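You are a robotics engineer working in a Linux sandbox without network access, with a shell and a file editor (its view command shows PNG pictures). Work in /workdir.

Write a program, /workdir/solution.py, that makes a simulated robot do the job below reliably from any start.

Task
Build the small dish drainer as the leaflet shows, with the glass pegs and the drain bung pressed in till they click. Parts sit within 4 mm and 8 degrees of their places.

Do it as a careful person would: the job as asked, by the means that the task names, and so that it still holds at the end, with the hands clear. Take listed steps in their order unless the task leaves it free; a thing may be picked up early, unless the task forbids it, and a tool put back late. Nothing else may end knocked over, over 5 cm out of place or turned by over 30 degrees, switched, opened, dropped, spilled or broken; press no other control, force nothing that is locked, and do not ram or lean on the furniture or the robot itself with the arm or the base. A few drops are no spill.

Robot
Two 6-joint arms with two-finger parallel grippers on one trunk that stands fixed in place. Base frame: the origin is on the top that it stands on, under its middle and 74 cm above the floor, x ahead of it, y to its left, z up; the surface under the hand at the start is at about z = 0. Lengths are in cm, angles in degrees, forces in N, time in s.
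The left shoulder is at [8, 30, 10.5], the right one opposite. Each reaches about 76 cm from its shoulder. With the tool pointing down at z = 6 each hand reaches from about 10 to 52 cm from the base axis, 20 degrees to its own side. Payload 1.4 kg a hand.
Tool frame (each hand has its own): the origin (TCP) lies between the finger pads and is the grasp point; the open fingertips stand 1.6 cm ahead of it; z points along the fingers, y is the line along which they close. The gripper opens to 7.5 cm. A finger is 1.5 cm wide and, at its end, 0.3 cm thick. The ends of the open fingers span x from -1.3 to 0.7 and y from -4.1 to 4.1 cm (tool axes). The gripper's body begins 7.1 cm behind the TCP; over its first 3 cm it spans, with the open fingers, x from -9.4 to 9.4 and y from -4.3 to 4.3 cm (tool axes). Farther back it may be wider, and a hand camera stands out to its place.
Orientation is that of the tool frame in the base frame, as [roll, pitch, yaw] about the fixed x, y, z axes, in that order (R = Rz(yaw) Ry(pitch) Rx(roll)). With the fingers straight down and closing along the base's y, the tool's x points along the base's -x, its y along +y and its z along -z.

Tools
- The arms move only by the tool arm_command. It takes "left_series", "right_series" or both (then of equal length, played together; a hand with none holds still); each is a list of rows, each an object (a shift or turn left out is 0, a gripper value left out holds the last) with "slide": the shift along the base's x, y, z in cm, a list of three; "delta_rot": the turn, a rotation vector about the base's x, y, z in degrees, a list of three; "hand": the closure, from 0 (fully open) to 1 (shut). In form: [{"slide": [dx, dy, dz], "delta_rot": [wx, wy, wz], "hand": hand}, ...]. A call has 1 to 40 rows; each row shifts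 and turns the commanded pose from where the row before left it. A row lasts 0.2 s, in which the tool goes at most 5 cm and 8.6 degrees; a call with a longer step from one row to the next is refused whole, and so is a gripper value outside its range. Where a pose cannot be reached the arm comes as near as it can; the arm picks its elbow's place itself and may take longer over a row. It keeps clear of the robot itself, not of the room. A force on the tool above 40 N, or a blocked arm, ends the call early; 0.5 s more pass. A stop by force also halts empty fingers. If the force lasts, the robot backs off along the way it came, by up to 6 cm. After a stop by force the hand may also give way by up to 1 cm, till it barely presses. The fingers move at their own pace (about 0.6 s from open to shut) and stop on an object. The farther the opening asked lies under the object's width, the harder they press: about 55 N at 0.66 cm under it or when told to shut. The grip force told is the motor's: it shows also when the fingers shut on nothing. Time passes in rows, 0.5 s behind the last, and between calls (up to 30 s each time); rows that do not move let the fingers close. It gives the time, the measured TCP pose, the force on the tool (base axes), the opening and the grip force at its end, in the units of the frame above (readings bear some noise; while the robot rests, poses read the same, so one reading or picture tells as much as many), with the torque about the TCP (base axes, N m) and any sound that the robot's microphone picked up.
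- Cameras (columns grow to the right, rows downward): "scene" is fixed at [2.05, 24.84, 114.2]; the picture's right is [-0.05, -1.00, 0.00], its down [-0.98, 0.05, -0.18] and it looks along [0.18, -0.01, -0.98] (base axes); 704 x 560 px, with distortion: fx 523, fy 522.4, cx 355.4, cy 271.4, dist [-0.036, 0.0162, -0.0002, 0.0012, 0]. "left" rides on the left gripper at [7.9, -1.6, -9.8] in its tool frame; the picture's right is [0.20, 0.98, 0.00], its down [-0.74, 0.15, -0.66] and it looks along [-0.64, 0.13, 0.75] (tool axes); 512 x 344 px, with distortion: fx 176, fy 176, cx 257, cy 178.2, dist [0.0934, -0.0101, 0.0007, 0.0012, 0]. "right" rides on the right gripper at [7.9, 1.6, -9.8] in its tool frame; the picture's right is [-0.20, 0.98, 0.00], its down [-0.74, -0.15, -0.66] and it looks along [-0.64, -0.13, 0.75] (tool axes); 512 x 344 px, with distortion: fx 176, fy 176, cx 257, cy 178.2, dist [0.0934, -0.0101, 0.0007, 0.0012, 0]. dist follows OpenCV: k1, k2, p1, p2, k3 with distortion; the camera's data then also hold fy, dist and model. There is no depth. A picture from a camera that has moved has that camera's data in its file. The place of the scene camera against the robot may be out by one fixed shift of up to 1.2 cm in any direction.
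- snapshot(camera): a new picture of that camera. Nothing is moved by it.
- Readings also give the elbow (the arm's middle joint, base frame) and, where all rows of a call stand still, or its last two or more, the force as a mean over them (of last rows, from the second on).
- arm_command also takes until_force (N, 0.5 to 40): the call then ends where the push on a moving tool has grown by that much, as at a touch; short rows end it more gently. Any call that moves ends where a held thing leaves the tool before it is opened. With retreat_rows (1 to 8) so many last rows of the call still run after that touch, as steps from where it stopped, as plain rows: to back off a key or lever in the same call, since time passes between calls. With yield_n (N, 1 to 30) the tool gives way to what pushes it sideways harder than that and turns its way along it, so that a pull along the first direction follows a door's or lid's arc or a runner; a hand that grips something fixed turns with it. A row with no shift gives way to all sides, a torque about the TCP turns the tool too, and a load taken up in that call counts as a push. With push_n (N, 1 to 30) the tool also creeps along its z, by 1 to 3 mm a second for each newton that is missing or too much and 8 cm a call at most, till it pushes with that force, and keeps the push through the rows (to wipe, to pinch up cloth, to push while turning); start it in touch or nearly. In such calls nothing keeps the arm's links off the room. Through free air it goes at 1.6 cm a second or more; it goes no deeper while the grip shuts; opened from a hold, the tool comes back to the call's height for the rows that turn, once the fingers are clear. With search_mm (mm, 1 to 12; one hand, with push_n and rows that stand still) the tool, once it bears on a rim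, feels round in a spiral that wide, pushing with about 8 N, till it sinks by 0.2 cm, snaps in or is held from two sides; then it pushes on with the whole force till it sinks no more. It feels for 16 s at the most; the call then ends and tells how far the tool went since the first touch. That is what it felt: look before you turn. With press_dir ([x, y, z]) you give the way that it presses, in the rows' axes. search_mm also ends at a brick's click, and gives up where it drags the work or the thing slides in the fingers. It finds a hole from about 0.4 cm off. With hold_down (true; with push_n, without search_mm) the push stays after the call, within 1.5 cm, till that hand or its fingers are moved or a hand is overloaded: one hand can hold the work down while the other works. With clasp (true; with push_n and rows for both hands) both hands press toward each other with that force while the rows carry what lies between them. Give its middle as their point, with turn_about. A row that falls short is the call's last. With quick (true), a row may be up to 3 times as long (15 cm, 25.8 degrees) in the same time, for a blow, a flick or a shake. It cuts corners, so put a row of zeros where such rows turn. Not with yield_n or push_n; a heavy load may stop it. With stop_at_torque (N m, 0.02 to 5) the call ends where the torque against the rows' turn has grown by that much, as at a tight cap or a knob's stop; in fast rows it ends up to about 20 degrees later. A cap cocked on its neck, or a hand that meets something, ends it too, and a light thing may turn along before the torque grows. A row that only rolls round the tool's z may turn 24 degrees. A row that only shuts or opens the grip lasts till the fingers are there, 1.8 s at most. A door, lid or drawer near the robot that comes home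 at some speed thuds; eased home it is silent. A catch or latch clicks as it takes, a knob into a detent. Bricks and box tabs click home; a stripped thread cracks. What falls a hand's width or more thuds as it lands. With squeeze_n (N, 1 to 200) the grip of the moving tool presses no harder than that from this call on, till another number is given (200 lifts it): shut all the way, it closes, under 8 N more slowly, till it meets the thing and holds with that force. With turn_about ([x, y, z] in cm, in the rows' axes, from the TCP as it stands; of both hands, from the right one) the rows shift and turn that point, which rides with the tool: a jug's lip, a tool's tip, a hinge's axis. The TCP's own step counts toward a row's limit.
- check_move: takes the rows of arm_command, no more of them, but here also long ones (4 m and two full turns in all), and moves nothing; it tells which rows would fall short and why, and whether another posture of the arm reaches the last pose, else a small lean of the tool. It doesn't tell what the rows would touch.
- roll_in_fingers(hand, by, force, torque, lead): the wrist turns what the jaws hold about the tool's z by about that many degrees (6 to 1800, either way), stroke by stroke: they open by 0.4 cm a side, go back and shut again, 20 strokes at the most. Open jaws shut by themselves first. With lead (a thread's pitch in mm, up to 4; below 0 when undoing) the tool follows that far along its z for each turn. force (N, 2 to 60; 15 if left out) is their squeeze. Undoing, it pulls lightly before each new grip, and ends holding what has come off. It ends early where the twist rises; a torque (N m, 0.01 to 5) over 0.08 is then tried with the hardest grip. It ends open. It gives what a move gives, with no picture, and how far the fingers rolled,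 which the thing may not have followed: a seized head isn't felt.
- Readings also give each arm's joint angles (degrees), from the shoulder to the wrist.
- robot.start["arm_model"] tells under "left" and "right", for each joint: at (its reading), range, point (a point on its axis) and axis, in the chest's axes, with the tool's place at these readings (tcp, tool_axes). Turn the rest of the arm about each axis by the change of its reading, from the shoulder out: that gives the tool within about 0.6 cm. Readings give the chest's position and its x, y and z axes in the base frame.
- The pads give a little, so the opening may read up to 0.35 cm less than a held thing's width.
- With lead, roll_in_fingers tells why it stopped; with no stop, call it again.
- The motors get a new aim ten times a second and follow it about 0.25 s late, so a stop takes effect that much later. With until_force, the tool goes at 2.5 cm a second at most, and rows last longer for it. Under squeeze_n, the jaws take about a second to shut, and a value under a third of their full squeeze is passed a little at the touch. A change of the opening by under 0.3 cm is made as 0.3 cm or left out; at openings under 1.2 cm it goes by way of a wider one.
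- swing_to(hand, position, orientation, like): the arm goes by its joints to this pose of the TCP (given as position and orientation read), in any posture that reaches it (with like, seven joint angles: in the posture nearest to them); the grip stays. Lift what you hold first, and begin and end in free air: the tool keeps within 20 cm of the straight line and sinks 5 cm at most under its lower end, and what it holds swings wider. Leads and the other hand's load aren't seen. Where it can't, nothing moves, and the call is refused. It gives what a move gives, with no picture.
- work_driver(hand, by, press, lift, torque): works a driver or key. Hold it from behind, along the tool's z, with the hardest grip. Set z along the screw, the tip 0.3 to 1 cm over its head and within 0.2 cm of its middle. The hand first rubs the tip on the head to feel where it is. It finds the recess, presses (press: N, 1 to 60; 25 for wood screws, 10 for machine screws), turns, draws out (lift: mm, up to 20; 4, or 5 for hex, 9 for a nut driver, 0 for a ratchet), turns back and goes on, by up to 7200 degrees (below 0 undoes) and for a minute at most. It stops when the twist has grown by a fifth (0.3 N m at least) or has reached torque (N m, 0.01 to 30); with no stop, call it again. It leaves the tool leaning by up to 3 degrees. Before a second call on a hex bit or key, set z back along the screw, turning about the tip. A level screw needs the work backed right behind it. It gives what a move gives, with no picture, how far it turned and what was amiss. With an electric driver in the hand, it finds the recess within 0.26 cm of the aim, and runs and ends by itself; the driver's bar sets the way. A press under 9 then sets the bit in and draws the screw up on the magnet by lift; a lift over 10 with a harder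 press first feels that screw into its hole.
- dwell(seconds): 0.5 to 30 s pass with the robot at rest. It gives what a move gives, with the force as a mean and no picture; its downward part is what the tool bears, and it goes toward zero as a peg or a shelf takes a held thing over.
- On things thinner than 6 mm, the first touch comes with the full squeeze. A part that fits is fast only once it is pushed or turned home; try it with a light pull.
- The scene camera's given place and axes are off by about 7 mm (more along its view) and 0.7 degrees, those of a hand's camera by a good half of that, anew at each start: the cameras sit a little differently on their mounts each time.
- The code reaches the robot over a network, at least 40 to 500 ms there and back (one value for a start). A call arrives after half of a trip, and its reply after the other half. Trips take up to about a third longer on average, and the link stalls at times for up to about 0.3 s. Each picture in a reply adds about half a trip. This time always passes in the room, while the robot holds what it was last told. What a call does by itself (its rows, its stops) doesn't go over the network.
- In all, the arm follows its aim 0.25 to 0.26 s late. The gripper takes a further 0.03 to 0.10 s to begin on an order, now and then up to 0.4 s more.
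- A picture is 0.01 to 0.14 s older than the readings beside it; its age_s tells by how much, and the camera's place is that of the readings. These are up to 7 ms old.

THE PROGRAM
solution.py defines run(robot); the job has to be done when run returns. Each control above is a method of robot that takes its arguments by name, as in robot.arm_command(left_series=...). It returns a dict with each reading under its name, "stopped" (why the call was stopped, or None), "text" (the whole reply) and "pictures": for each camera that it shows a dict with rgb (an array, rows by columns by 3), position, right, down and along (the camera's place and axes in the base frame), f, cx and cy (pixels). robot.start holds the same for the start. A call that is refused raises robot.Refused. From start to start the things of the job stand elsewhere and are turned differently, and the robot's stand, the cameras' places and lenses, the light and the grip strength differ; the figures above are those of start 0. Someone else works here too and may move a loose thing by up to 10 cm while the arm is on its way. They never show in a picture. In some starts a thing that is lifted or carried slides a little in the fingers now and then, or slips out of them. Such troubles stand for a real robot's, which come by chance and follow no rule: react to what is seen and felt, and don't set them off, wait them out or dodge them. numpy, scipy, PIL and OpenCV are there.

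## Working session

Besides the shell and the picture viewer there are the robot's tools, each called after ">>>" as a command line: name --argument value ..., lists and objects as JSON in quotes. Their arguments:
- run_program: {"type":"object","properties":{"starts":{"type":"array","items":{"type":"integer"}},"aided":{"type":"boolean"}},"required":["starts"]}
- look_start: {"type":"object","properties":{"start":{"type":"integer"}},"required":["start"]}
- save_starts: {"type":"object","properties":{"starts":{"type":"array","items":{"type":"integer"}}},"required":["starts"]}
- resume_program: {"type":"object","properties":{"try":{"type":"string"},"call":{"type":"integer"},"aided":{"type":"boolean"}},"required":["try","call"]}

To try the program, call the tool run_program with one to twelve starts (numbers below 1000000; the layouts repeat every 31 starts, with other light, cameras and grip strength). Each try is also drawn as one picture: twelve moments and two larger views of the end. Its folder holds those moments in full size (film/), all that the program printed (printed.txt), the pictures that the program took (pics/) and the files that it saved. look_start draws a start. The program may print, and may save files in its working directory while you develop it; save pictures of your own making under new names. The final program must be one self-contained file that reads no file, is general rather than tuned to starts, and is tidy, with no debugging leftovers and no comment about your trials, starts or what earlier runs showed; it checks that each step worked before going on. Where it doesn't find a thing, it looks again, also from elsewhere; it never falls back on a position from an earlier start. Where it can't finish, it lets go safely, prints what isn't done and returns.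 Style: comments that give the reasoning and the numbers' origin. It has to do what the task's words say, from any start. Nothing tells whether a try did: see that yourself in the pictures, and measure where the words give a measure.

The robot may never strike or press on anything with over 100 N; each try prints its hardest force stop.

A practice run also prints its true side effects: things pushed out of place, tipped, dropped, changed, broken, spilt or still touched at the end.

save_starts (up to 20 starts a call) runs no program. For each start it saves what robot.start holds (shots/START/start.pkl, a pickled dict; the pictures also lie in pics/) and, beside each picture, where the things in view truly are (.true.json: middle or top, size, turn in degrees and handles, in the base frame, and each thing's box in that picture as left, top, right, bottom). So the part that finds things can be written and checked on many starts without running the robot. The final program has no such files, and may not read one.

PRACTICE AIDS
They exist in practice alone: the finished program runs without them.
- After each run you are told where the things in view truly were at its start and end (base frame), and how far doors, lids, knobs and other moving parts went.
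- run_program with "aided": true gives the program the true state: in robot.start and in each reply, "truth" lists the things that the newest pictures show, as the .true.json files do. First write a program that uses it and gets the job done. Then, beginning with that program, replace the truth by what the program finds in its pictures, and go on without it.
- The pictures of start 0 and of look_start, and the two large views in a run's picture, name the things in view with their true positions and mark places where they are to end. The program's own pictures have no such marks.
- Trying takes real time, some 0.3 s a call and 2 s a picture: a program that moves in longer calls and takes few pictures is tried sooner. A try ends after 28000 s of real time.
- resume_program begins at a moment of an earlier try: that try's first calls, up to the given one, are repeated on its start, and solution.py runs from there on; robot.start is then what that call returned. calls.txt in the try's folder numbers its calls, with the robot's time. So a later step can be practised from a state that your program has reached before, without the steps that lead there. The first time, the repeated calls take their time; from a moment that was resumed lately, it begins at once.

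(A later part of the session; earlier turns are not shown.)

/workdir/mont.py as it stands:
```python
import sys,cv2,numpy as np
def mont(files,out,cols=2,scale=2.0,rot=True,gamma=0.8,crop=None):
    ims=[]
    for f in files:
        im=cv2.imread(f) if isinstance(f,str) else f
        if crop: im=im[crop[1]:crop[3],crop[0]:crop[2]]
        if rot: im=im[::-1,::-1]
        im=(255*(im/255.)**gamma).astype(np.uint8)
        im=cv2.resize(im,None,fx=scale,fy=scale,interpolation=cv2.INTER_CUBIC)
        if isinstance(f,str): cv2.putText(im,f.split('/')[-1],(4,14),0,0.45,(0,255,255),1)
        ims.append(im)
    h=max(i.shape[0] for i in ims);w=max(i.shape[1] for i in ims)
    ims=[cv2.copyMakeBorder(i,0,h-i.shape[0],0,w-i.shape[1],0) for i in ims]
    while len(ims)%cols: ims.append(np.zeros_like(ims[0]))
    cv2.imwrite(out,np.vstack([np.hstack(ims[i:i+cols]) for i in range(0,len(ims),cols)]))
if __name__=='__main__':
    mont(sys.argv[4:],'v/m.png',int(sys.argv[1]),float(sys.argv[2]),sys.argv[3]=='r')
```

```bash
cd /workdir && cat src/3_vision.py src/4_scene.py
```

```text
# ---------------------------------------------------------------------------------------------
# Pictures, and the fit of an outline to their edges
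# ---------------------------------------------------------------------------------------------

# A finger in the tool frame, y counted from its pad, as two convex pieces.
FINGER = [np.array([(0.6, 0, 1.65), (0.6, 0.3, 1.65), (-1.0, 0, 1.6), (-1.0, 0.3, 1.6),
                    (0.6, 0, -1.4), (0.6, 0.82, -1.4), (-3.2, 0, -1.4), (-3.2, 0.8, -1.4)]),
          np.array([(0.6, 0, -1.4), (0.6, 0.82, -1.4), (-3.2, 0, -1.4), (-3.2, 0.8, -1.4),
                    (0.6, 0, -6.6), (0.6, 2.5, -5.3), (0.6, 2.5, -7), (-8.5, 0, -6.6),
                    (-8.5, 2.5, -6.6)])]


def fingers(opening):
    return [(piece + opening / 2 * Y) * (1, side, 1) for piece in FINGER for side in (-1, 1)]


def finger_outline(opening):
    """The fingers' crisp edges; they show where the camera truly sits on its hand."""
    edges = Outline()
    for side in (-1, 1):
        for a, b, face in (((0.6, 0.38, 0.8), (0.6, 0.79, -1.3), 0),
                           ((0.6, 0.96, -1.63), (0.6, 2.35, -4.98), 0),
                           ((-4.76, 0.21, -3.16), (-1.53, 0, 0.46), -1),
                           ((0.6, 0, -1.3), (0.6, 0, 0.8), 1),
                           ((0.5, 0.04, 1.655), (0.5, 0.14, 1.655), 0)):
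            ends = (np.array([a, b]) + opening / 2 * Y) * (1, side, 1)
            edges.line(*ends[::-side], DARK, 0.05 if b[2] > 1.6 else 0.15, face=face * side * Y)
    return edges.rows


class View:
    """One picture of a hand camera, with the arm's joints and opening at that moment."""

    def __init__(self, picture, arm):
        self.arm, self.opening = arm, arm.opening
        self.lens = [picture[key] for key in ('f', 'fy', 'cx', 'cy', 'dist')]
        self.rgb = cv2.GaussianBlur(picture['rgb'].astype(np.float32), (0, 0), 0.6)
        self.q = arm.told.solve(camera_of(picture) @ inv(arm.told_mount), arm.q, margin=-5)[0]
        self.rgb = self.rgb[:int(0.72 * len(self.rgb))]     # below that lies the gripper's body
        self.blinds = [ConvexHull(carry(inv(arm.mount), piece)).equations
                       for piece in fingers(self.opening)]

    @property
    def camera(self):
        return self.arm.chain.forward(self.q) @ self.arm.mount

    def pixels(self, points):
        f, fy, cx, cy, (k1, k2, p1, p2, k3) = self.lens
        x, y = np.moveaxis(points[..., :2] / np.maximum(points[..., 2:], 0.5), -1, 0)
        r2 = np.minimum(x * x + y * y, 5)       # beyond the corners the polynomial folds back
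        bulge = 1 + r2 * (k1 + r2 * (k2 + r2 * k3))
        return np.stack([cx + f * (x * bulge + 2 * p1 * x * y + p2 * (r2 + 2 * x * x)),
                         cy + fy * (y * bulge + 2 * p2 * x * y + p1 * (r2 + 2 * y * y))], -1)

    def shows(self, points):
        """Pixels of these points (camera frame), and which of them are in plain sight."""
        at, size = self.pixels(points), np.array(self.rgb.shape[1::-1])
        seen = (points[..., 2] > 2) & ((at >= 3) & (at <= size - 4)).all(-1)
        for planes in self.blinds:
            # Where each sight line enters and leaves a finger, taken 1.2 mm (2 px) too stout.
            slope = points[seen] @ planes[:, :3].T + 1e-9
            meets = (0.12 - planes[:, 3]) / slope
            enters, leaves = np.where(slope < 0, meets, 0).max(1), np.where(slope > 0, meets, 1).min(1)
            seen[seen] = enters > leaves
        return at, seen

    def trace(self, rows, T):
        """Project outline rows: pixels, outward normals, which show, and pixels per motion."""
        R = T[:3, :3]
        points, tangent = carry(T, rows[:, POINT]), rows[:, TANGENT] @ R.T
        points = points + rows[:, RADIUS] * unit(np.cross(points, tangent))
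        at, seen = self.shows(points)
        slope = np.stack([self.pixels(points + 0.01 * axis) - at for axis in (X, Y, Z)], 2) / 0.01
        along = unit((slope @ tangent[..., None])[..., 0])
        normal = along[:, ::-1] * (-1, 1)
        sight = unit(points) @ R
        seen &= ~rows[:, FACE].any(1) | ((rows[:, FACE] * sight).sum(1) < -0.03)
        seen &= (rows[:, BACK] * sight).sum(1) >= 0
        pull = (normal[:, None] @ slope)[:, 0] @ R
        return at, normal, seen, np.c_[pull, RAD * np.cross(rows[:, POINT], pull)]

    def contrast(self, at, normal, kinds, reach):
        """Edge strength at half-pixel steps across each piece, in units of the grain."""
        steps = np.arange(-2 * reach - 2, 2 * reach + 3) / 2
        colours = 0
        for aside in (-0.8, 0, 0.8):
            spots = at[:, None] + steps[:, None] * normal[:, None]
            spots = (spots + aside * normal[:, None, ::-1] * (1, -1)).astype(np.float32)
            colours = colours + cv2.remap(self.rgb, spots, None, cv2.INTER_CUBIC,
                                          borderMode=cv2.BORDER_REPLICATE) / 3
        fall = colours[:, :-2] - colours[:, 2:]
        strength = np.where(kinds.any(1)[:, None], (fall * kinds[:, None]).sum(2),
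                            norm(fall, axis=2) / 2)
        return steps[1:-1], strength / (1.5 + 0.02 * colours[:, 1:-1].mean(2))


def camera_of(picture):
    axes = np.transpose([picture[key] for key in ('right', 'down', 'along')])
    return pose(picture['position'], turn_of(axes))


class Fit:
    """An outline's pose before the camera, starting from `guess` with covariance `doubt`.

    `pose` is the result, `step` the motion from the guess, `weight` the inverse covariance that
    the picture alone gives it, and `share` the part of the `count` pieces in sight that met an edge.
    """

    def __init__(self, view, rows, guess, doubt):
        self.view, self.rows, self.guess = view, rows, guess
        self.root = np.linalg.cholesky(doubt + 1e-9 * np.eye(6))
        self.x, self.weight, self.share, self.count = np.zeros(6), np.zeros((6, 6)), 0, 0
        if self.search():
            for reach in (4, 3, 2, 2):
                self.refine(reach)

    @property
    def step(self):
        return self.root @ self.x

    @property
    def pose(self):
        return self.guess @ pose(*self.step.reshape(2, 3))

    def measure(self, reach=None):
        at, normal, seen, J = self.view.trace(self.rows, self.pose)
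        self.count = seen.sum()
        if self.count < 10:
            return None
        J = J[seen]
        reach = reach or int(np.clip(3 * np.percentile(norm(J @ self.root, axis=1), 80), 4, 30))
        return (J, *self.view.contrast(at[seen], normal[seen], self.rows[seen, KIND], reach))

    def search(self):
        """Draw poses from the doubt and close in on those that put most pieces on edges."""
        measured = self.measure()
        if measured is None:
            return False
        J, steps, strength = measured
        pieces = slice(None, None, 1 + len(J) // 250)
        J, strength = J[pieces] @ self.root, np.maximum(strength[pieces], 0)
        merit = (strength / (1.5 + strength)).astype(np.float32)
        random, mean, root = np.random.default_rng(0), np.zeros(6), np.eye(6)
        for _ in range(6):
            drawn = mean + random.standard_normal((600, 6)) @ root.T
            slack = 1 + 2 * int(0.5 * np.median(norm(J @ root, axis=1)))
            wide = cv2.blur(cv2.dilate(merit, np.ones((1, slack))), (slack, 1))
            index = np.clip(2 * (drawn @ J.T - steps[0]) + 0.5, 0, len(steps) - 1).astype(int)
            score = wide[np.arange(len(J)), index].mean(1) - 0.004 * (drawn ** 2).sum(1)
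            best = drawn[np.argsort(-score)[:30]]
            mean, root = best.mean(0), np.linalg.cholesky(np.cov(best.T) + 0.1 * root @ root.T)
        self.x = best[:5].mean(0)
        return True

    def refine(self, reach):
        """Least squares on each piece's nearest clear edge; stray ones fade out."""
        measured = self.measure(reach)
        if measured is None:
            self.share = 0
            return
        J, steps, strength = measured
        left, middle, right = strength[:, :-2], strength[:, 1:-1], strength[:, 2:]
        peak = (middle > left) & (middle >= right) & (middle > 0.5)
        merit = peak * np.sqrt(np.maximum(middle, 0)) * np.exp(-(steps[1:-1] / reach) ** 2)
        pick = np.arange(len(J)), merit.argmax(1)
        left, middle, right = left[pick], middle[pick], right[pick]
        offset = steps[1:-1][pick[1]] + (right - left) / np.maximum(8 * middle - 4 * (left + right), 1e-6)
        trust = peak[pick] * np.clip(middle / 2, 0, 1)
        A, start = J @ self.root, self.x
        for _ in range(4):
            miss = offset - A @ (self.x - start)
            # Neighbouring pieces share their errors, so each counts as good to 0.7 px only.
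            weight = trust / (1 + (4 * miss / reach) ** 2) / max(0.7, reach / 3) ** 2
            self.x = self.x + np.linalg.solve(A.T * weight @ A + np.eye(6),
                                              A.T @ (weight * miss) - self.x)
        self.weight = J.T * weight @ J
        self.share = np.mean((trust > 0.3) & (abs(miss) < 1))


# ---------------------------------------------------------------------------------------------
# The things on the table, and how they are found
# ---------------------------------------------------------------------------------------------

WOBBLE = (0.07, 0.2)        # cm and degrees by which a calibrated camera still strays per picture

# Against the green table, which cancels each camera's colour cast: log(red / green),
# log(blue / green), the tolerance of these, and the range of log brightness.
COLOURS = {'table': (0.0, 0.02, 0.05, -1.0, 1.0), 'tray': (0.04, 0.21, 0.05, -1.2, 0.2),
           'rail': (0.34, -0.36, 0.11, -1.5, 2.0), 'wood': (0.26, -0.15, 0.09, -1.5, 2.0),
           'white': (0.1, 0.1, 0.035, -0.8, 2.0), 'teal': (-0.56, 0.05, 0.2, -1.5, 2.0),
           'black': (0.08, 0.12, 0.12, -9.0, -0.75)}


def tones(rgb):
    red, green, blue = np.moveaxis(np.log(np.maximum(rgb, 0) + 3), -1, 0)
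    return np.stack([red - green, blue - green, green], -1)


def table_colour(views):
    """The middle of all mildly green pixels; wood is redder and the teal parts far greener."""
    seen = np.vstack([tones(view.rgb.reshape(-1, 3)[::5]) for view in views])
    red, blue = seen[:, 0], seen[:, 1]
    green = (red > -0.3) & (red < 0.08) & (red + blue < -0.16)
    return np.median(seen[green] if green.sum() > 200 else seen, axis=0)


def likeness(view, points, colour):
    """How well the picture shows this colour at these world points: 0 to 1, or nan if unseen."""
    local = carry(inv(view.camera), points)
    at, seen = view.shows(local)
    tone = tones(cv2.remap(view.rgb, at.astype(np.float32), None, cv2.INTER_LINEAR)) - view.arm.table
    red, blue, tolerance, darkest, brightest = COLOURS[colour]
    match = np.clip(2 - norm(tone[..., :2] - (red, blue), axis=-1) / tolerance, 0, 1)
    match *= (tone[..., 2] > darkest) & (tone[..., 2] < brightest)
    # Flat sight lines cross too many other things.
    steep = view.camera[2, 3] - points[..., 2] > 0.35 * norm(local, axis=-1)
    return np.where(seen & steep, match, np.nan)


def candidates(views, patches, repeat, centre, reach, others=(), berth=0, count=5):
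    """Poses on the free table near `centre` at which these colour patches fit best."""
    gap = 0.5
    margin = int(max(norm(points[:, :2], axis=1).max() for points, _, _ in patches) / gap) + 1
    half = int(reach / gap) + margin
    grid = np.stack(np.meshgrid(*(c + gap * np.arange(-half, half + 1) for c in centre[:2]), [0]), -1)[:, :, 0]
    layers = {}
    for points, colour, weight in patches:
        for point in points:
            layers.setdefault((colour, round(point[2], 1)), []).append([*point, weight / len(points)])
    yaws = np.arange(0, repeat, min(10, 120 / margin))
    scores = np.zeros((len(yaws), *grid.shape[:2]), np.float32)
    for (colour, z), points in layers.items():
        points = np.array(points)
        seen = np.array([likeness(view, grid + z * Z, colour) for view in views])
        sights, seen = (~np.isnan(seen)).sum(0), np.nan_to_num(seen)
        # Bare table is often hidden behind things, so one sight of it is enough.
        layer = seen.max(0) if colour == 'table' else seen.sum(0) / np.maximum(sights, 1)
        layer = np.where(sights > 0, layer, 0.25).astype(np.float32)
        for score, yaw in zip(scores, yaws):
            column, row, _ = (margin + carry(flat(0, 0, yaw), points[:, :3]) / gap).round().astype(int).T
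            kernel = np.zeros((2 * margin + 1,) * 2, np.float32)
            np.add.at(kernel, (row, column), points[:, 3])
            score += cv2.filter2D(layer, -1, kernel)
    free = abs(grid - centre)[..., :2].max(-1) <= reach
    for other in others:
        free &= distance(other, grid) > berth
    best = free * scores.max(0) / sum(max(weight, 0) for _, _, weight in patches)
    for _ in range(count):
        row, column = np.unravel_index(best.argmax(), best.shape)
        if best[row, column] < 0.35:
            return
        yield flat(*grid[row, column, :2], yaws[scores[:, row, column].argmax()])
        best[norm(grid - grid[row, column], axis=-1) < 2 + 0.15 * margin * gap] = 0


class Thing:
    """A part or a stand. It rests on the table (no parent), in another thing, or in a hand."""

    def __init__(self, kind, parent=None, local=None):
        self.kind, self.parent, self.local = kind, parent, local

    @property
    def pose(self):
        return self.local if self.parent is None else self.parent.pose @ self.local

    @property
    def root(self):
        return self.parent.root if isinstance(self.parent, Thing) else self

    def within(self, other):
        return self is other or isinstance(self.parent, Thing) and self.parent.within(other)


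class Scene:
    def __init__(self):
        self.things = []

    def add(self, *details):
        self.things.append(Thing(*details))
        return self.things[-1]

    def placed(self):
        return [thing for thing in self.things if thing.root.local is not None]

    def outline(self, view, thing, members=None):
        """The edges of a thing and of what it holds, in its own frame, less those behind others."""
        eye, known, rows = view.camera[:3, 3], [(other, other.pose) for other in self.placed()], []
        for member, T in known:
            if member in members if members else member.within(thing):
                points = carry(T, member.kind.outline.rows[:, POINT])
                clear = np.ones(len(points), bool)
                for other, U in known:
                    if other is not member:
                        start = carry(inv(U), eye)
                        ray = carry(inv(U), points) - start + 1e-9
                        for middle, half in other.kind.boxes:
                            sides = np.array([(middle + s * (half + 0.1) - start) / ray for s in (-1, 1)])
                            enters, leaves = sides.min(0).max(1), sides.max(0).min(1)
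                            clear &= (enters > leaves) | (enters > 0.985) | (leaves < 0)
                rows.append(carry_rows(inv(thing.pose) @ T, member.kind.outline.rows[clear]))
        return np.vstack(rows)

    def fit(self, view, thing, shift, turn, members=None):
        """Fit a thing that stands level, within about `shift` and `turn` of its known pose."""
        guess = inv(view.camera) @ thing.pose
        own = spread((shift, shift, 0.01), (0.01, 0.01, turn * (thing.kind.repeat > 1) + 0.01))
        doubt = own + spread(*WOBBLE, inv(guess))
        fit = Fit(view, self.outline(view, thing, members), guess, doubt)
        x, y, _, _, _, yaw = own @ inv(doubt) @ fit.step
        fit.level, fit.seen = thing.pose @ flat(x, y, yaw), view.camera @ fit.pose
        return fit

    def confirm(self, views, thing, shift, turn):
        """Refine a loose thing's pose in the nearest views; the share of its edges that showed."""
        near = sorted(views, key=lambda view: -view.trace(
            thing.kind.outline.rows, inv(view.camera) @ thing.pose)[2].sum()
            / norm(view.camera[:3, 3] - thing.pose[:3, 3]))
        fits = [self.fit(view, thing, shift, turn) for view in near[:3]]
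        best = max(fits, key=lambda fit: fit.share * min(1, fit.count / (1 + 0.3 * len(fit.rows))))
        if best.share < GOOD or best.count < 20:
            return False
        thing.local = best.level
        return best.share

    def find(self, views, thing, centre, reach):
        """Search for a loose thing by colour, and accept a place once its edges agree too."""
        before = thing.local
        others = [other for other in self.placed() if other.root is not thing and other.parent is None]
        patches = list(thing.kind.patches)
        for part in self.things:
            if part.parent is thing and thing.kind is not tray_kind:
                patches += [(carry(part.local, points), *rest) for points, *rest in part.kind.patches]
        berth = min(thing.kind.boxes[0][1][:2]) - 0.5
        for thing.local in candidates(views, patches, thing.kind.repeat, centre, reach, others, berth):
            if self.confirm(views, thing, 0.5, 4):
                return True
        thing.local = before
        return False


GOOD = 0.6                  # share of edge pieces: true poses reach 0.75 to 1, false ones under 0.5


def distance(thing, points):
    """From world points to a thing's bulk."""
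    local = carry(inv(thing.pose), points)
    return np.min([norm(np.maximum(abs(local - middle) - half, 0), axis=-1)
                   for middle, half in thing.kind.boxes], axis=0)
```

```bash
cd /workdir && cat src/5_arm.py src/6_calib.py src/7_plan.py
```

```text
# ---------------------------------------------------------------------------------------------
# The arm
# ---------------------------------------------------------------------------------------------

class Trouble(Exception):
    """A step did not work; the text says what was seen or felt."""


class Arm:
    """One arm with its camera. `told` are the robot's own figures, `chain` the corrected ones."""

    def __init__(self, robot, side):
        start = robot.start
        self.robot, self.side = robot, side
        self.told, self.chain = (Chain(start['arm_model'][side], start['chest position'])
                                 for _ in range(2))
        self.note(start)
        self.told_mount = inv(self.told.forward(self.q)) @ camera_of(start['pictures'][side])
        self.mount = self.told_mount
        self.table = None           # the table's colour as this camera sees it

    def note(self, reply):
        def reading(name):
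            return np.array(reply[f'{self.side}_{name}'], float)
        turn = Rotation.from_euler('xyz', reading('orientation'), degrees=True)
        read = pose(reading('position'), turn.as_rotvec(degrees=True))
        self.q = self.told.solve(read, reading('joint angles')[Chain.JOINTS], margin=-5)[0]
        self.opening, self.force = float(reading('opening')), reading('contact_force')
        return reply

    @property
    def pose(self):
        return self.chain.forward(self.q)

    @property
    def shoulder(self):
        return self.chain.points[0]

    def look(self):
        view = View(self.robot.snapshot(camera=self.side)['pictures'][self.side], self)
        self.q = view.q
        return view

    def send(self, rows, **options):
        return self.note(self.robot.arm_command(**{self.side + '_series': rows}, **options))

    def follow(self, path, step=2.5, rest=2, **options):
        """Pass through these joint vectors. Rows count from the reading, so the soft joints'
        present lag is made up for; `rest` still rows let the wrist settle."""
        poses = [self.told.forward(q) for q in [self.q, *path]]
        rows = []
        for a, b in zip(poses, poses[1:]):
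            shift, turn = b[:3, 3] - a[:3, 3], turn_of(b[:3, :3] @ a[:3, :3].T)
            count = 1 + int(max(norm(shift) / step, norm(turn) / min(8, 3 * step)))
            rows += [{'slide': list(shift / count), 'delta_rot': list(turn / count)}] * count
        rows += [{}] * rest
        for first in range(0, len(rows), 40):
            reply = self.send(rows[first:first + 40], **options)
            if reply['stopped']:
                break
        return reply

    def move(self, goal, pivot=(0, 0, 0), **options):
        """A straight move, solved every 2 cm."""
        count = 1 + int(norm((goal - self.pose)[:3, 3]) / 2)
        back, path = motion(inv(goal) @ self.pose), [self.q]
        for left in np.linspace(1, 0, count + 1)[1:]:
            path.append(self.chain.solve(goal @ pose(*left * back.reshape(2, 3)), path[-1], pivot, 0.5)[0])
        return self.follow(path[1:], **options)

    def grip(self, opening, **options):
        return self.send([{'hand': float(np.clip(1 - opening / 7.5, 0, 1))}], **options)

    def climb(self, q, height, pivot):
        """Joints along the way straight up till `pivot` (tool frame) is that high. The wrist
        cannot keep the fingers upright far up, so the tool then leans outward about the pivot."""
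        T = self.chain.forward(q)
        rise, path = height - carry(T, pivot)[2], [q]
        count = int(np.ceil(rise / 2))
        for k in range(count):
            path.append(self.chain.solve(shifted(T, rise * (k + 1) / count * Z), path[-1], pivot)[0])
        return path

    def route(self, q, height, pivot):
        """Up to `height`, across by the joints (which keeps them in range), and down to `q`."""
        up, down = self.climb(self.q, height, pivot), self.climb(q, height, pivot)
        a, b = self.chain.forward(up[-1]), self.chain.forward(down[-1])
        count = 1 + int(max(norm(a[:3, 3] - b[:3, 3]) / 2.3, abs(up[-1] - down[-1]).max() / 6))
        across = [self.climb(between, height, pivot)[-1]
                  for between in np.linspace(up[-1], down[-1], count + 1)[1:-1]]
        return up[1:] + across + down[::-1]


# ---------------------------------------------------------------------------------------------
# Calibration: the readings are off by up to 6 degrees, mostly through fixed joint offsets
# ---------------------------------------------------------------------------------------------

class Calibration:
    """Joint offsets, camera mount, shoulder place and the tray's pose, from views of the tray.

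    The first arm fixes the map, so its shoulder may only shift in height; a second arm shifts
    to agree with the tray as the first one saw it (`tray_known`).
    """

    def __init__(self, arm, tray, tray_known):
        self.arm, self.first_tray, self.sightings = arm, tray, {}
        shift, place = (1.5, (0.1, 0.1, 0.1)) if tray_known else (0.01, (2, 2, 4))
        shoulder = (shift, shift, 0.3, 0.5, 1.0)
        self.mount_doubt = spread(0.35, 0.35, arm.told_mount)
        self.prior = np.diag(np.r_[[2.5] * 6, [1] * 6, shoulder, place] ** -2)
        self.prior[6:12, 6:12] = inv(self.mount_doubt)
        self.x, self.pull = np.zeros(20), np.zeros(20)
        self.solve()

    def apply(self, x):
        arm = self.arm
        arm.chain.offsets = x[:6]
        arm.mount = inv(pose(x[6:9], x[9:12])) @ arm.told_mount
        arm.chain.stand = pose(arm.shoulder + x[12:15], (*x[15:17], 0)) @ pose(-arm.shoulder)
        self.tray = self.first_tray @ flat(*x[17:])

    def misses(self, sightings):
        """How each sighted pose differs from the predicted one, and the slope of that."""
        def at(x):
            self.apply(x)
            return np.array([motion(inv(self.tray) @ view.camera @ seen) for view, seen in sightings])
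        nudged = np.stack([at(self.x + 1e-3 * e) for e in np.eye(20)], -1)
        miss = at(self.x)
        return miss, (nudged - miss[..., None]) / 1e-3

    def solve(self):
        for _ in range(3):
            H, g = self.prior.copy(), self.pull - self.prior @ self.x
            if self.sightings:
                misses = self.misses([(view, fit.pose) for view, fit in self.sightings.items()])
                for fit, miss, J in zip(self.sightings.values(), *misses):
                    W = inv(inv(fit.weight + np.eye(6)) + spread(*WOBBLE, inv(fit.pose)))
                    W = W / max(1, miss @ W @ miss / 15)    # a wrong fit must not drag the rest
                    H, g = H + J.T @ W @ J, g - J.T @ W @ miss
            self.x = self.x + np.linalg.solve(H, g)
        self.doubt = inv(H)
        self.apply(self.x)

    def add_fingers(self, view):
        blinds, view.blinds = view.blinds, []
        fit = Fit(view, finger_outline(view.opening), inv(self.arm.told_mount), self.mount_doubt)
        view.blinds = blinds
        if fit.share > 0.6:
            self.prior[6:12, 6:12] += fit.weight
            self.pull[6:12] += fit.weight @ fit.step
            self.solve()

    def add_tray(self, view, rows):
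        guess = inv(view.camera) @ self.tray
        J = self.misses([(view, guess)])[1][0]
        fit = Fit(view, rows, guess, J @ self.doubt @ J.T + 2 * spread(*WOBBLE, inv(guess)))
        self.sightings.pop(view, None)
        if fit.share > 0.6 and fit.count > 60:
            self.sightings[view] = fit
        self.solve()
        return fit


# ---------------------------------------------------------------------------------------------
# How each kind of part is taken and seated
# ---------------------------------------------------------------------------------------------

def hand_bulk(opening):
    """Points about 1 cm apart over the fingers and the underside of the body and camera."""
    points = list(sheet(9.6, 4.3, -7.1, 1.2))
    for z in np.linspace(1.6, -6.6, 10):
        far = np.interp(-z, (-1.6, -0.8, 3.5, 6.6), (-1.0, -1.2, -5.1, -9.0))
        thick = np.interp(-z, (-1.6, 1.4, 5.3), (0.3, 0.8, 2.5))
        points += itertools.product(np.linspace(0.6, far, 3 + int(-far)),
                                    np.outer((-1, 1), (opening / 2, opening / 2 + thick)).flat, [z])
    return np.array(points)


def grips(height, yaws, leans, rolls=(0,), slides=(0,), depth=0):
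    """Tool poses in a part's frame, each with its cost; the first of each choice is the best.
    The tool slides along its x, rolls about that, and leans about the closing line, all through
    the point `depth` ahead of the TCP, which comes to lie at `height`."""
    return sorted(((abs(lean - leans[0]) / 8 + abs(roll - rolls[0]) / 8 + abs(slide - slides[0]),
                    pose(height * Z) @ facing(yaw) @ pose(slide * X, roll * X)
                    @ pose(turn=lean * Y) @ pose(-depth * Z))
                   for yaw, lean, roll, slide in itertools.product(yaws, leans, rolls, slides)),
                  key=lambda grip: grip[0])


class Handling:
    """`width` between the pads, `opening` on the way in and out, `lift` that frees the part from
    where it stands, `entry` by which it sinks into its seat, and `press` (N) that sends it home."""

    def __init__(self, grips, width, opening, lift, entry, press, squeeze=200):
        self.grips, self.width, self.opening, self.squeeze = grips, width, opening, squeeze
        self.lift, self.entry, self.press = lift, entry, press


ROUND = range(0, 360, 20)
LEANS = (-10, 0, -20, -30, 10, -40, 20, -50)     # below 0 is outward, which eases the wrist
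HANDLING = {
    rail_kind: Handling(grips(0.45, (0, 180), (0, 10, -10, 20, -20), slides=(0, 2, -2, 4, -4), depth=1.6),
                        2.2, 3.2, 2.5, 1.5, 8),
    hoop_kind: Handling(grips(BAR, (0, 180), LEANS, (-25, -15, -35, 0, 25), depth=0.4),
                        0.5, 2.2, 3.2, 1.8, 10),
    cup_kind: Handling(grips(6.2, (90, 270), LEANS, slides=(0, 1.5, -1.5)),
                       5.6, 7.3, 2.0, 1.1, 10),
    divider_kind: Handling(grips(7.7, (0, 180), LEANS, depth=0.8), 0.4, 2.6, 2.4, 8.3, 10),
    peg_kind: Handling(grips(9.0, ROUND, LEANS, depth=0.4), 1.4, 3.2, 1.8, 1.3, 28),
    bung_kind: Handling(grips(1.45, ROUND, (0, 10, -10), depth=1.6), 1.4, 3.4, 2.0, 0.7, 28)}


def clearance(scene, points, ignore):
    others = [thing for thing in scene.placed() if thing not in ignore]
    return min(distance(thing, points).min() for thing in others)


def plan(scene, arms, part, seat):
    """The arm, the grip and the part's final pose that suit both the taking and the seating."""
    how = HANDLING[part.kind]
    bulk = hand_bulk(how.opening)
    goals = [seat @ flat(0, 0, yaw) for yaw in range(0, 360, max(20, part.kind.repeat))]
    known = {}

    def strain(arm, place, grip, rise):
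        """What speaks against holding the part so at `place` and `rise` above it."""
        T = place @ grip
        key = arm, rise, (T.round(3) + 0).tobytes()
        if key not in known:
            known[key] = np.inf
            room = min(clearance(scene, carry(shifted(T, up * Z), bulk), [part]) for up in (0, 2))
            if room > 0.1:
                q, miss = arm.chain.solve(T)
                tilt = arm.chain.solve(shifted(T, rise * Z), q, inv(grip)[:3, 3])[1]
                if miss < 0.05 and tilt < 1.2:
                    known[key] = 8 * max(0, 1 - room) + (q[5] / 90) ** 4 + 6 * tilt
        return known[key]

    best = (np.inf,)
    for extra, arm in arms:
        for cost, grip in how.grips:
            if extra + cost < best[0]:
                cost += extra + strain(arm, part.pose, grip, how.lift)
                for goal in goals:
                    if cost < best[0]:
                        total = cost + strain(arm, goal, grip, how.entry + 0.5)
                        if total < best[0]:
                            best = total, arm, grip, goal
    if best[0] == np.inf:
        raise Trouble(f'no grip on the {part.kind.name} can be reached')
    return best[1:]
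```

```bash
cd /workdir && cat src/8_job.py ex3.py src/dev.py sub.py sayv.sh t.sh
```

```text
# ---------------------------------------------------------------------------------------------
# The job
# ---------------------------------------------------------------------------------------------

OVER_ALL = 14               # nothing on the table stands higher than 12 cm
TOUCH = 14
FINGERTIP = np.array([0, 0, 1.65])

# Tool places (tray frame) and headings from which the left camera sees the tray and the kit.
TRAY_VIEWS = [(0, -4, 18, 0), (-8, -2, 13, -70), (8, -3, 13, 80), (0, 8, 14, 0)]
KIT_VIEWS = [(-20, -6, 20, 70), (-16, 6, 19, 10), (16, 4, 19, -25), (30, -2, 19, -50), (21, -12, 21, -75)]


class Moved(Trouble):
    def __init__(self, thing):
        super().__init__(f'the {thing.kind.name} is not at its place')
        self.thing = thing


class Job:
    def __init__(self, robot):
        self.robot, self.scene = robot, Scene()
        self.left, self.right = Arm(robot, 'left'), Arm(robot, 'right')
        add = self.scene.add
        self.tray = add(tray_kind)
        self.rails = [add(rail_kind), add(rail_kind)]
        stand = add(hoop_stand_kind)
        self.hoops = [add(hoop_kind, stand, flat(x, 0, 90, 0.4)) for x in HOLES]
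        self.cup = add(cup_kind)
        stand = add(peg_stand_kind)
        self.pegs = [add(peg_kind, stand, seat) for seat in PEG_SEATS]
        self.divider = add(divider_kind, add(divider_stand_kind), flat(0, 0, 0, 0.4))
        self.bung = add(bung_kind)

    # ----- moving about

    def held(self, arm):
        return next((thing for thing in self.scene.things if thing.parent is arm), None)

    def pivot(self, arm):
        """The lowest point that travels with the hand, in the tool frame."""
        part = self.held(arm)
        return part.local[:3, 3] if part else FINGERTIP

    def travel(self, arm, goal, height=OVER_ALL):
        pivot = self.pivot(arm)
        reply = arm.follow(arm.route(arm.chain.solve(goal, pivot=pivot)[0], height, pivot), rest=3)
        if reply['stopped']:
            raise Trouble(f"the arm was stopped on its way ({reply['stopped']})")

    def hover(self, arm, goal):
        """Look down on where the tool is to go, from over all things and a little behind."""
        rise = OVER_ALL - carry(goal, self.pivot(arm))[2]
        self.travel(arm, shifted(goal, rise * (Z + 0.25 * unit(goal[:3, 0] * (1, 1, 0)))))
        return arm.look()

    def look_from(self, arm, x, y, z, heading):
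        place = carry(self.tray.pose, (x, y, z))
        self.travel(arm, shifted(facing(yaw_of(self.tray.pose) + 90 + heading), place), min(z - 2, OVER_ALL))
        return arm.look()

    def look_at(self, arm, point):
        way = (point - arm.shoulder) * (1, 1, 0)
        place = arm.shoulder * (1, 1, 0) + unit(way) * np.clip(norm(way) - 5, 16, 42)
        return self.hover(arm, shifted(facing(np.arctan2(way[1], way[0]) / RAD), place + 6 * Z))

    # ----- finding things

    def survey(self):
        arm, tray = self.left, self.tray
        views = [arm.look()]
        self.travel(arm, shifted(facing(0), (21, 24, 19)))
        views.append(arm.look())
        arm.table = table_colour(views)
        tray.local = next(candidates(views, tray_kind.patches, 180, np.array([28, 22, 0]), 25, []))
        if yaw_of(tray.local) > 0:
            tray.local = tray.local @ flat(0, 0, 180)
        calibration = Calibration(arm, tray.pose, False)
        for view in views:
            calibration.add_fingers(view)
        for place in TRAY_VIEWS + KIT_VIEWS:
            views.append(self.look_from(arm, *place))
            calibration.add_tray(views[-1], tray_kind.outline.rows)
            tray.local = calibration.tray
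        shares = [calibration.add_tray(view, tray_kind.outline.rows).share for view in views]
        tray.local = calibration.tray
        arm.table = table_colour(views)
        say('cal', np.array(shares), calibration.x[:6])  #D
        for thing in self.scene.things:
            if thing.local is None:
                found = self.scene.find(views, thing, tray.pose[:3, 3], 50)
                say(thing.kind.name, found and (thing.pose[:2, 3], round(yaw_of(thing.pose))), end='; ')  #D
        say()  #D

    def search(self, arm, thing):
        """Look for a thing round its last place, and then over the whole table."""
        say(' SEARCH', thing.kind.name)  #D
        views, middle = [], self.tray.pose[:3, 3]
        if thing.local is not None:
            centre = thing.pose[:3, 3]
            for aside in (0 * X, 9 * Y, -9 * Y, -9 * X):
                views.append(self.look_at(arm, centre + aside))
                if self.scene.find(views, thing, centre, 13):
                    return
        for x, y in ((0, -30), (0, -42), (-14, -32), (12, -32), (17, -15), (17, 15), (0, 32)):
            views.append(self.look_at(arm, middle + (x, y, 0)))
            if self.scene.find(views[-3:], thing, middle + (x, y, 0), 22):
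                return
        raise Trouble(f'the {thing.kind.name} was not found')

    def sight(self, view, thing, shift, turn, members=None):
        """Take a loose thing's place from this picture, which is what counts for a hand this near."""
        fit = self.scene.fit(view, thing, shift, turn, members)
        say(' v%d %s %.2f %d' % (view.n, thing.kind.name, fit.share, fit.count), fit.step, end='')  #D
        if fit.share < GOOD:
            raise Moved(thing)
        thing.local = fit.level
        return fit.seen

    def sight_site(self, view, site, slack=1):
        """The tray's pose as the parts that form the seat show it."""
        tray = self.sight(view, self.tray, 0.2 * slack, 0.5 * slack,
                          [self.tray] + [rail for rail in self.rails if rail.parent is self.tray])
        if site:
            fit = Fit(view, self.scene.outline(view, self.tray, site), inv(view.camera) @ tray,
                      spread((0.12, 0.12, 0.03), (0.05, 0.05, 0.7), inv(self.tray.pose) @ site[0].pose))
            say(' site %.2f %d' % (fit.share, fit.count), fit.step, end='')  #D
            if fit.share > GOOD:
                return view.camera @ fit.pose
        return tray

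    def sight_held(self, view, part):
        """The part's pose in the hand."""
        tool, guess = inv(part.local), inv(view.arm.mount) @ part.local
        rows, spin = self.scene.outline(view, part), part.kind.repeat > 1
        kept = Fit(view, rows, guess, spread(0.05, (0.3, 0.3, 0.3 * spin + 0.01), tool))
        slid = Fit(view, rows, guess, spread((0.3, 0.05, 0.3), (2, 3, 0.8), tool))
        say(' held %.2f %d' % (kept.share, kept.count), kept.step, 'slid %.2f' % slid.share, slid.step, end='')  #D
        return view.arm.mount @ kept.pose

    # ----- taking and seating

    def take(self, part, seat):
        how, root = HANDLING[part.kind], part.root
        arm, grip, goal = plan(self.scene, [(0, self.left)], part, seat)
        TAG[0] = f'hover {part.kind.name}'  #D
        self.sight(self.hover(arm, part.pose @ grip), root, 0.5, 3)
        arm.grip(how.opening)
        self.travel(arm, shifted(part.pose @ grip, (part.kind.top + 1 - carry(grip, FINGERTIP)[2]) * Z))
        TAG[0] = f'near {part.kind.name}'  #D
        self.sight(arm.look(), root, 0.25, 1.5)
        if arm.move(part.pose @ grip, step=0.7, until_force=TOUCH)['stopped']:
            raise Trouble('the fingers met something on their way down')
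        arm.move(part.pose @ grip)
        arm.grip(0, squeeze_n=how.squeeze)
        TAG[0] = f'shut {part.kind.name}'  #D
        view = arm.look()
        say()  #D
        seen = self.sight(view, root, 0.15, 1)
        part.parent, part.local = arm, inv(arm.pose) @ seen @ inv(root.pose) @ part.pose
        say(' shut', arm.opening, motion(part.local @ grip), 'lean', turn_of(inv(facing(0)) @ pose(turn=-yaw_of(grip @ pose(turn=180 * Y)) * Z) @ grip))  #D
        arm.move(shifted(arm.pose, how.lift * Z), self.pivot(arm), step=0.5)
        TAG[0] = f'lifted {part.kind.name}'  #D
        self.sight_held(arm.look(), part)
        say(arm.opening, arm.force)  #D
        return arm, goal

    def gauge(self, arm, part, seat, site):
        """The seat, the part's pose in the hand, and how far the one is from the other."""
        view = arm.look()
        goal, local = self.sight_site(view, site) @ seat, self.sight_held(view, part)
        off = motion(inv(goal) @ arm.pose @ local)
        say(' off', off)  #D
        return goal, local, off

    def align(self, arm, part, seat, site, height):
        for attempt in range(4):
            TAG[0] = f'align {part.kind.name}'  #D
            goal, local, off = self.gauge(arm, part, seat, site)
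            if attempt == 3 or norm(off[:2]) < 0.06 and abs(off[2] - height) < 0.2:
                return goal, local
            arm.move(shifted(goal, height * Z) @ inv(local), local[:3, 3], step=0.7)
def put(j, part, seat, site=(), err=(0,0,0)):
    how=HANDLING[part.kind]
    say('==',part.kind.name,CALLS[0])
    if part.root.local is None: j.search(j.left,part.root)
    for k in range(3):
        try:
            arm,goal=j.take(part,j.tray.pose@seat);break
        except Moved as m: say(m);j.search(j.left,m.thing)
    seat=inv(j.tray.pose)@goal
    TAG[0]='over '+part.kind.name
    v=j.hover(arm,goal@inv(part.local));j.sight_site(v,site,3);j.sight_held(v,part);say()
    j.travel(arm,shifted(j.tray.pose@seat,(how.entry+1.5)*Z)@inv(part.local))
    goal,local=j.align(arm,part,seat,site,how.entry+.4)
    VERBOSE[0]=True
    arm.move(shifted(goal,(how.entry-.6)*Z+err)@inv(local),local[:3,3],step=.2,until_force=6)
    TAG[0]='down '+part.kind.name
    off=j.gauge(arm,part,seat,site)[2]
    if off[2]>how.entry-.35:
        r=arm.send([{}]*8,push_n=how.press,press_dir=[0,0,-1],search_mm=5)
        j.gauge(arm,part,seat,site)
    if how.entry>3:
        arm.move(shifted(goal,.3*Z)@inv(local),local[:3,3],step=.4,until_force=12)
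    r=arm.send([{}]*8,push_n=how.press,press_dir=[0,0,-1])
    TAG[0]='pressed '+part.kind.name
    j.gauge(arm,part,seat,site)
    arm.grip(how.opening)
    VERBOSE[0]=False
    part.parent,part.local=j.tray,seat
    arm.move(shifted(arm.pose,(carry(part.pose,part.kind.top*Z)[2]+1.5-carry(arm.pose,FINGERTIP)[2])*Z),step=1)
    TAG[0]='placed '+part.kind.name
    v=arm.look();T=j.sight_site(v,())
    f=Fit(v,j.scene.outline(v,part,[part]),inv(v.camera)@T@seat,spread(.2,1));say(' placed v%d %.2f %d'%(v.n,f.share,f.count),f.step)
def run(robot):
    robot=Counted(robot)
    try:
        j=Job(robot);j.survey()
        put(j,j.cup,flat(15,4.5,0,FLOOR),err=(-.25,0,0))
        put(j,j.divider,flat(15,4.5,0,FLOOR+.25),[j.cup])
        for p,(x,y,z),e in list(zip(j.pegs,SOCKETS,(0,.3))):put(j,p,flat(x,y,0,FLOOR),err=(e,0,0))
        put(j,j.bung,flat(15,-7.5,0,FLOOR))
    finally: save_log(robot)

# ---- development hooks (not part of the final program)
import pickle, os
np.set_printoptions(precision=2, suppress=True, linewidth=200)
_say = open('say.txt', 'w')
def say(*a, **k): print(*a, **k, file=_say, flush=True)
LOG = []
TAG = ['']
_view_init = View.__init__
def _logged_view(self, picture, arm):
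    _view_init(self, picture, arm)
    self.n = len(LOG)
    LOG.append(dict(pic=picture, side=arm.side, q=self.q, opening=arm.opening, tag=TAG[0], offsets=arm.chain.offsets.copy(),
                    stand=arm.chain.stand.copy(), mount=arm.mount.copy(), fits=[]))
View.__init__ = _logged_view
_fit_init = Fit.__init__
def _logged_fit(self, view, outline, guess, doubt):
    _fit_init(self, view, outline, guess, doubt)
    if hasattr(view, 'n'): LOG[view.n]['fits'].append(dict(rows=outline, guess=guess, doubt=doubt, pose=self.pose, share=self.share, count=self.count))
Fit.__init__ = _logged_fit
_send = Arm.send
def _logged_send(self, rows, **o):
    r = _send(self, rows, **o)
    extra = [l for l in r['text'].split('\n') if not l.startswith(('left_', 'right_', 'chest', 't:', 'left joints', 'right joints'))]
    T = self.pose
    extra += [f'{k}={v}' for k, v in r.items() if not k.startswith(('left', 'right', 'chest')) and not k.startswith('the left tool went') and k not in ('t', 'text', 'stopped', 'pictures', 'truth')]
    if VERBOSE[0] or extra or r['stopped']:
        say(' >%d t%.0f %s p' % (CALLS[0], r['t'], self.side[0]), T[:3, 3], 'z', T[:3, 2], 'F', self.force, 'op', self.opening, o or '', (r['stopped'] or '').split(';')[0], [e for e in extra if not e.startswith('stopped')] or '')
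    return r
Arm.send = _logged_send
VERBOSE = [False]
CALLS = [0]
class Counted:
    def __init__(s, r): s.r = r; s.start = r.start; s.Refused = r.Refused; s.truth = {}
    def __getattr__(s, k):
        f = getattr(s.r, k)
        def g(**a):
            CALLS[0] += 1
            return f(**a)
        return g
def save_log(robot):
    pickle.dump(dict(start={k: v for k, v in robot.start.items()}, log=LOG), open('log.pkl', 'wb'))
def sub(f,a,b,n=1):
    import glob
    f=glob.glob(f'/workdir/src/{f}_*.py')[0] if isinstance(f,int) else f
    s=open(f).read(); assert a in s,(f,a); assert n==0 or s.count(a)==n,(f,a,s.count(a)); open(f,'w').write(s.replace(a,b))
def between(f,a,b,new):
    import glob
    f=glob.glob(f'/workdir/src/{f}_*.py')[0] if isinstance(f,int) else f
    s=open(f).read(); i=s.index(a); j=s.index(b,i+1) if b else len(s); open(f,'w').write(s[:i]+new+s[j:])
#!/bin/bash
# compact view of a run's say.txt
sed 's/\[ */[/g; s/ *\]/]/g; s/  */ /g; s/\([[ -]\)0\./\1./g; s/-\.\([] ]\)/0\1/g; s/; the commanded pose now lies.*//' /workdir/runs/$1/say.txt
#!/bin/bash
# runs stdin as a dev script with dv loaded
cd /workdir; rm -f v/m.png; (echo "from dv import *"; cat) > t_.py; python3 t_.py
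```

```bash
cd /workdir && cat dv.py tdet.py tplan.py; ls runs; ls runs/014_start1 | head -30
```

```text
# offline helpers on top of the program's own classes
import pickle,glob,sys
import numpy as np,cv2
np.set_printoptions(precision=2,suppress=True,linewidth=200)
for f in sorted(glob.glob('/workdir/src/[1-9]_*.py')): exec(compile(open(f).read(),f,'exec'))
from mont import mont
def draw(view,items,s=3,crop=True,size=460,gamma=.7,rgb=None):
    im=(255*((view.rgb if rgb is None else rgb)[:,:,::-1].clip(0,255)/255.)**gamma).astype(np.uint8);U=[]
    for o,T in items:
        at,n,seen,J=view.trace(getattr(o,'rows',o),T);U.append(at[seen])
    A=np.vstack(U+[np.zeros((0,2))])
    if crop is True and len(A):
        lo=A.min(0)-8;hi=A.max(0)+8;c=(lo+hi)/2;s=size/max(hi-lo);W=H=size
    elif crop and crop is not True:
        c=np.array(crop[:2]);s=size/crop[2];W=H=size
    else: c=np.array([256,125]);W,H=int(512*s),int(250*s)
    M=np.array([[s,0,W/2-c[0]*s],[0,s,H/2-c[1]*s]]);im=cv2.warpAffine(im,M,(W,H),flags=cv2.INTER_CUBIC)
    for u,col in zip(U,[(0,0,255),(0,255,255),(255,0,255),(255,255,0)]*9):
        for p in u@M[:,:2].T+M[:,2]: cv2.circle(im,(int(p[0]*16),int(p[1]*16)),13,col,-1,cv2.LINE_AA,4)
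    return im
def label(im,t): cv2.putText(im,str(t),(4,16),0,.55,(0,255,255),1,cv2.LINE_AA);return im
def page(ims,cols=4,name='m'): mont(ims,f'/workdir/v/{name}.png',cols,1,False,1)
class Fake:
    def __init__(s,start): s.start=start
def load(run,calibrated=False):
    d=pickle.load(open(f'/workdir/runs/{run}/log.pkl','rb'));r=Fake(d['start']);arms={s:Arm(r,s) for s in('left','right')}
    def view(i,cal=calibrated):
        e=d['log'][i];a=arms[e['side']];a.q=e['q'];a.opening=e['opening']
        if cal: a.chain.offsets=e['offsets'];a.chain.stand=e['stand'];a.mount=e['mount']
        v=View(e['pic'],a);v.e=e;v.raw=e['pic']['rgb'];return v
    return r,arms,view,d['log']
def truth(s):
    import json
    o={}
    for f in glob.glob(f'/workdir/shots/{s%31}/pics/*.true.json'):
        for t in json.load(open(f))['things']:
            if t['centre'] not in [u['centre'] for u in o.get(t['name'],[])]: o.setdefault(t['name'],[]).append(t)
    return o
def fits(run,ids,crop=None,size=460,cols=4,which=None,gamma=.7,bare=False):
    r,arms,view,L=load(run,True);o=[]
    for i in ids:
        v=view(i);F=v.e['fits'];F=F if which is None else [F[k] for k in which if -len(F)<=k<len(F)]
        o.append(label(draw(v,[] if bare else [(f['rows'],f['pose']) for f in F],size/512,crop or False,size,gamma,v.raw),f"{i} {v.e['tag']}"))
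    page(o,cols)
def shapefit(obs,make,p0,sd,iters=6,quiet=False):
    """obs: list of (view, T_cam_from_obj guess, doubt 6x6, keep(rows)->mask or None); make(p)->rows. Per-view pose + shared shape."""
    p0=np.array(p0,float);p=p0.copy();sd=np.array(sd,float);n=len(p);xs=[np.zeros(6) for _ in obs]
    for it in range(iters):
        reach=4 if it<2 else 3 if it<4 else 2
        rows=make(p);D=[]
        for k in range(n):
            q=p.copy();q[k]+=1e-4;D.append(make(q))
        N=n+6*len(obs);H=np.zeros((N,N));g=np.zeros(N);H[:n,:n]=np.diag(sd**-2.);g[:n]=-(p-p0)/sd**2;sh=[]
        for i,(v,G,C,keep) in enumerate(obs):
            T=G@pose(*xs[i].reshape(2,3));at,nr,seen,J=v.trace(rows,T)
            if keep is not None: seen&=keep(rows)
            Jp=np.stack([((v.trace(d,T)[0]-at)*nr).sum(1)/1e-4 if len(d)==len(rows) else 0*at[:,0] for d in D],1)[seen]
            steps,st=v.contrast(at[seen],nr[seen],rows[seen,KIND],reach)
            l,m,r=st[:,:-2],st[:,1:-1],st[:,2:];pk=(m>l)&(m>=r)&(m>.5);me=pk*np.sqrt(np.maximum(m,0))*np.exp(-(steps[1:-1]/reach)**2)
            k=np.arange(len(m)),me.argmax(1);l,m,r=l[k],m[k],r[k];off=steps[1:-1][k[1]]+(r-l)/np.maximum(8*m-4*(l+r),1e-6)
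            w=pk[k]*np.clip(m/2,0,1)/(1+(3*off/reach)**2)/.5
            A=np.zeros((len(off),N));A[:,:n]=Jp;sl=slice(n+6*i,n+6*i+6);A[:,sl]=J[seen];Ci=inv(C+1e-9*np.eye(6))
            H+=A.T*w@A;g+=A.T@(w*off);H[sl,sl]+=Ci;g[sl]-=Ci@xs[i];sh.append(np.mean((w>.3)&(abs(off)<1)))
        d=np.linalg.solve(H,g);p+=d[:n]
        for i in range(len(obs)):xs[i]=xs[i]+d[n+6*i:n+6*i+6]
    if not quiet:
        with np.printoptions(precision=3): print('p',p,'\nsd',np.sqrt(np.diag(inv(H))[:n]))
        print('share',np.array(sh))
    return p,[G@pose(*x.reshape(2,3)) for (v,G,C,k),x in zip(obs,xs)]
def rect(e,c,half,kind,wall,corner,n,radius=0):
    for s in(-1,1):
        a,b=half
        e.add(c+np.c_[np.linspace(corner-a,a-corner,n[0]),np.full(n[0],s*b),np.zeros(n[0])],-s*X,kind,face=wall*s*Y,radius=radius)
        e.add(c+np.c_[np.full(n[1],s*a),np.linspace(corner-b,b-corner,n[1]),np.zeros(n[1])],s*Y,kind,face=wall*s*X,radius=radius)
def seg(e,a,b,n,kind,**m):
    a,b=np.array(a,float),np.array(b,float);e.add(a+(np.arange(n)[:,None]+.5)/n*(b-a),unit(b-a),kind,**m)
def named(P,f): return lambda p:f(type('G',(),dict(zip(P,p))))
def run_fit(obs,P,SD,f,iters=8):
    mk=named(P,f);p,Ts=shapefit(obs,mk,list(P.values()),[SD.get(k,.3) for k in P],iters)
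    print(' '.join('%s %.2f'%(k,x) for k,x in zip(P,p)));return mk(p),Ts
from dv import *
import time
C=pickle.load(open('cal009.pkl','rb'))
def setup(s):
    x,tray=C[s];r,arms,view,L=load(f'009_start{s}');a=arms['left'];c=Calibration(a,tray@inv(flat(*x[17:])),False);c.apply(x);V=[view(i) for i in range(12)]
    a.table=table_colour(V[:2]);S=Scene();S.add(tray_kind,None,tray)
    T=truth(s);W=pose(tray[:3,3]-[*T['drainer base'][0]['centre'][:2],0])
    return S,V,T,W,tray
def kit(S):
    r=[S.add(rail_kind),S.add(rail_kind)];h=S.add(hoop_stand_kind)
    for x in HOLES:S.add(hoop_kind,h,flat(x,0,90,.4))
    p=S.add(peg_stand_kind)
    for t in PEG_SEATS:S.add(peg_kind,p,t)
    d=S.add(divider_stand_kind);S.add(divider_kind,d,flat(0,0,0,.4))
    return r+[h,S.add(cup_kind),p,d,S.add(bung_kind)]
NM={'rail':'drainer rail','hoop stand':'plate hoop','cup':'cutlery cup','peg stand':'glass peg','divider stand':'cup divider','bung':'drain bung'}
if __name__=='__main__':
  for s in C:
    S,V,T,W,tray=setup(s);t0=time.time();o=[]
    for t in kit(S):
        ok=S.find(V,t,tray[:3,3],50);tt=T.get(NM[t.kind.name]);e='?'
        if ok and tt:
            cc=[np.mean([u['centre'] for u in tt],0)] if 'stand' in t.kind.name else [u['centre'] for u in tt]
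            e='%.1f'%min(norm((carry(W,c)-t.pose[:3,3])[:2]) for c in cc)
        o.append(f"{t.kind.name} {'%.2f'%S.confirm(V,t,.2,1) if ok else 'NO'} e{e}")
    print(s,' | '.join(o),'%.0fs'%(time.time()-t0))
from tdet import *
for s in eval(sys.argv[1]):
    S,V,T,W,tray=setup(s);K=kit(S);a=V[0].arm;o=[];t0=time.time()
    for t in K:S.find(V,t,tray[:3,3],50)
    B=S.things[0];P=lambda k:[t for t in S.things if t.kind is k]
    seq=list(zip(K[:2],[flat(-4.5,y,0,FLOOR) for y in(9,0)]))+list(zip(sorted(P(hoop_kind),key=lambda t:t.pose[0,3]),[flat(-4.5-x,4.5,90,.8) for x in HOLES]))+[(K[3],flat(15,4.5,0,FLOOR)),(P(divider_kind)[0],flat(15,4.5,0,1.05))]+list(zip(P(peg_kind),[flat(x,y,0,.8) for x,y,z in SOCKETS]))+[(K[-1],flat(15,-7.5,0,.7))]
    for p,seat in seq:
        if p.root.local is None: continue
        try:
            arm,g,goal=plan(S,[(0,a)],p,tray@seat);A=p.pose@g;G=goal@g
            o.append('%s %d/%d>%d t%d'%(p.kind.name[:3],a.chain.solve(A)[0][5],yaw_of(A@pose(turn=180*Y)),yaw_of(G@pose(turn=180*Y)),np.degrees(np.arccos(-A[2,2].clip(-1,1)))))
        except Trouble as e:o.append(p.kind.name+' FAIL');goal=tray@seat
        p.parent=B;p.local=inv(tray)@goal
    print(s,', '.join(o),'%.0fs'%(time.time()-t0))
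002_start1
004_start0
005_start1
006_start1
007_start1
008_start1
009_start0
009_start1
009_start12
009_start16
009_start17
009_start19
009_start20
009_start23
009_start26
009_start5
010_start1
011_start1
012_start1
012_start4
013_start1
014_start1
calls.txt
film
film.png
log.pkl
pics
printed.txt
say.txt
solution.py
```

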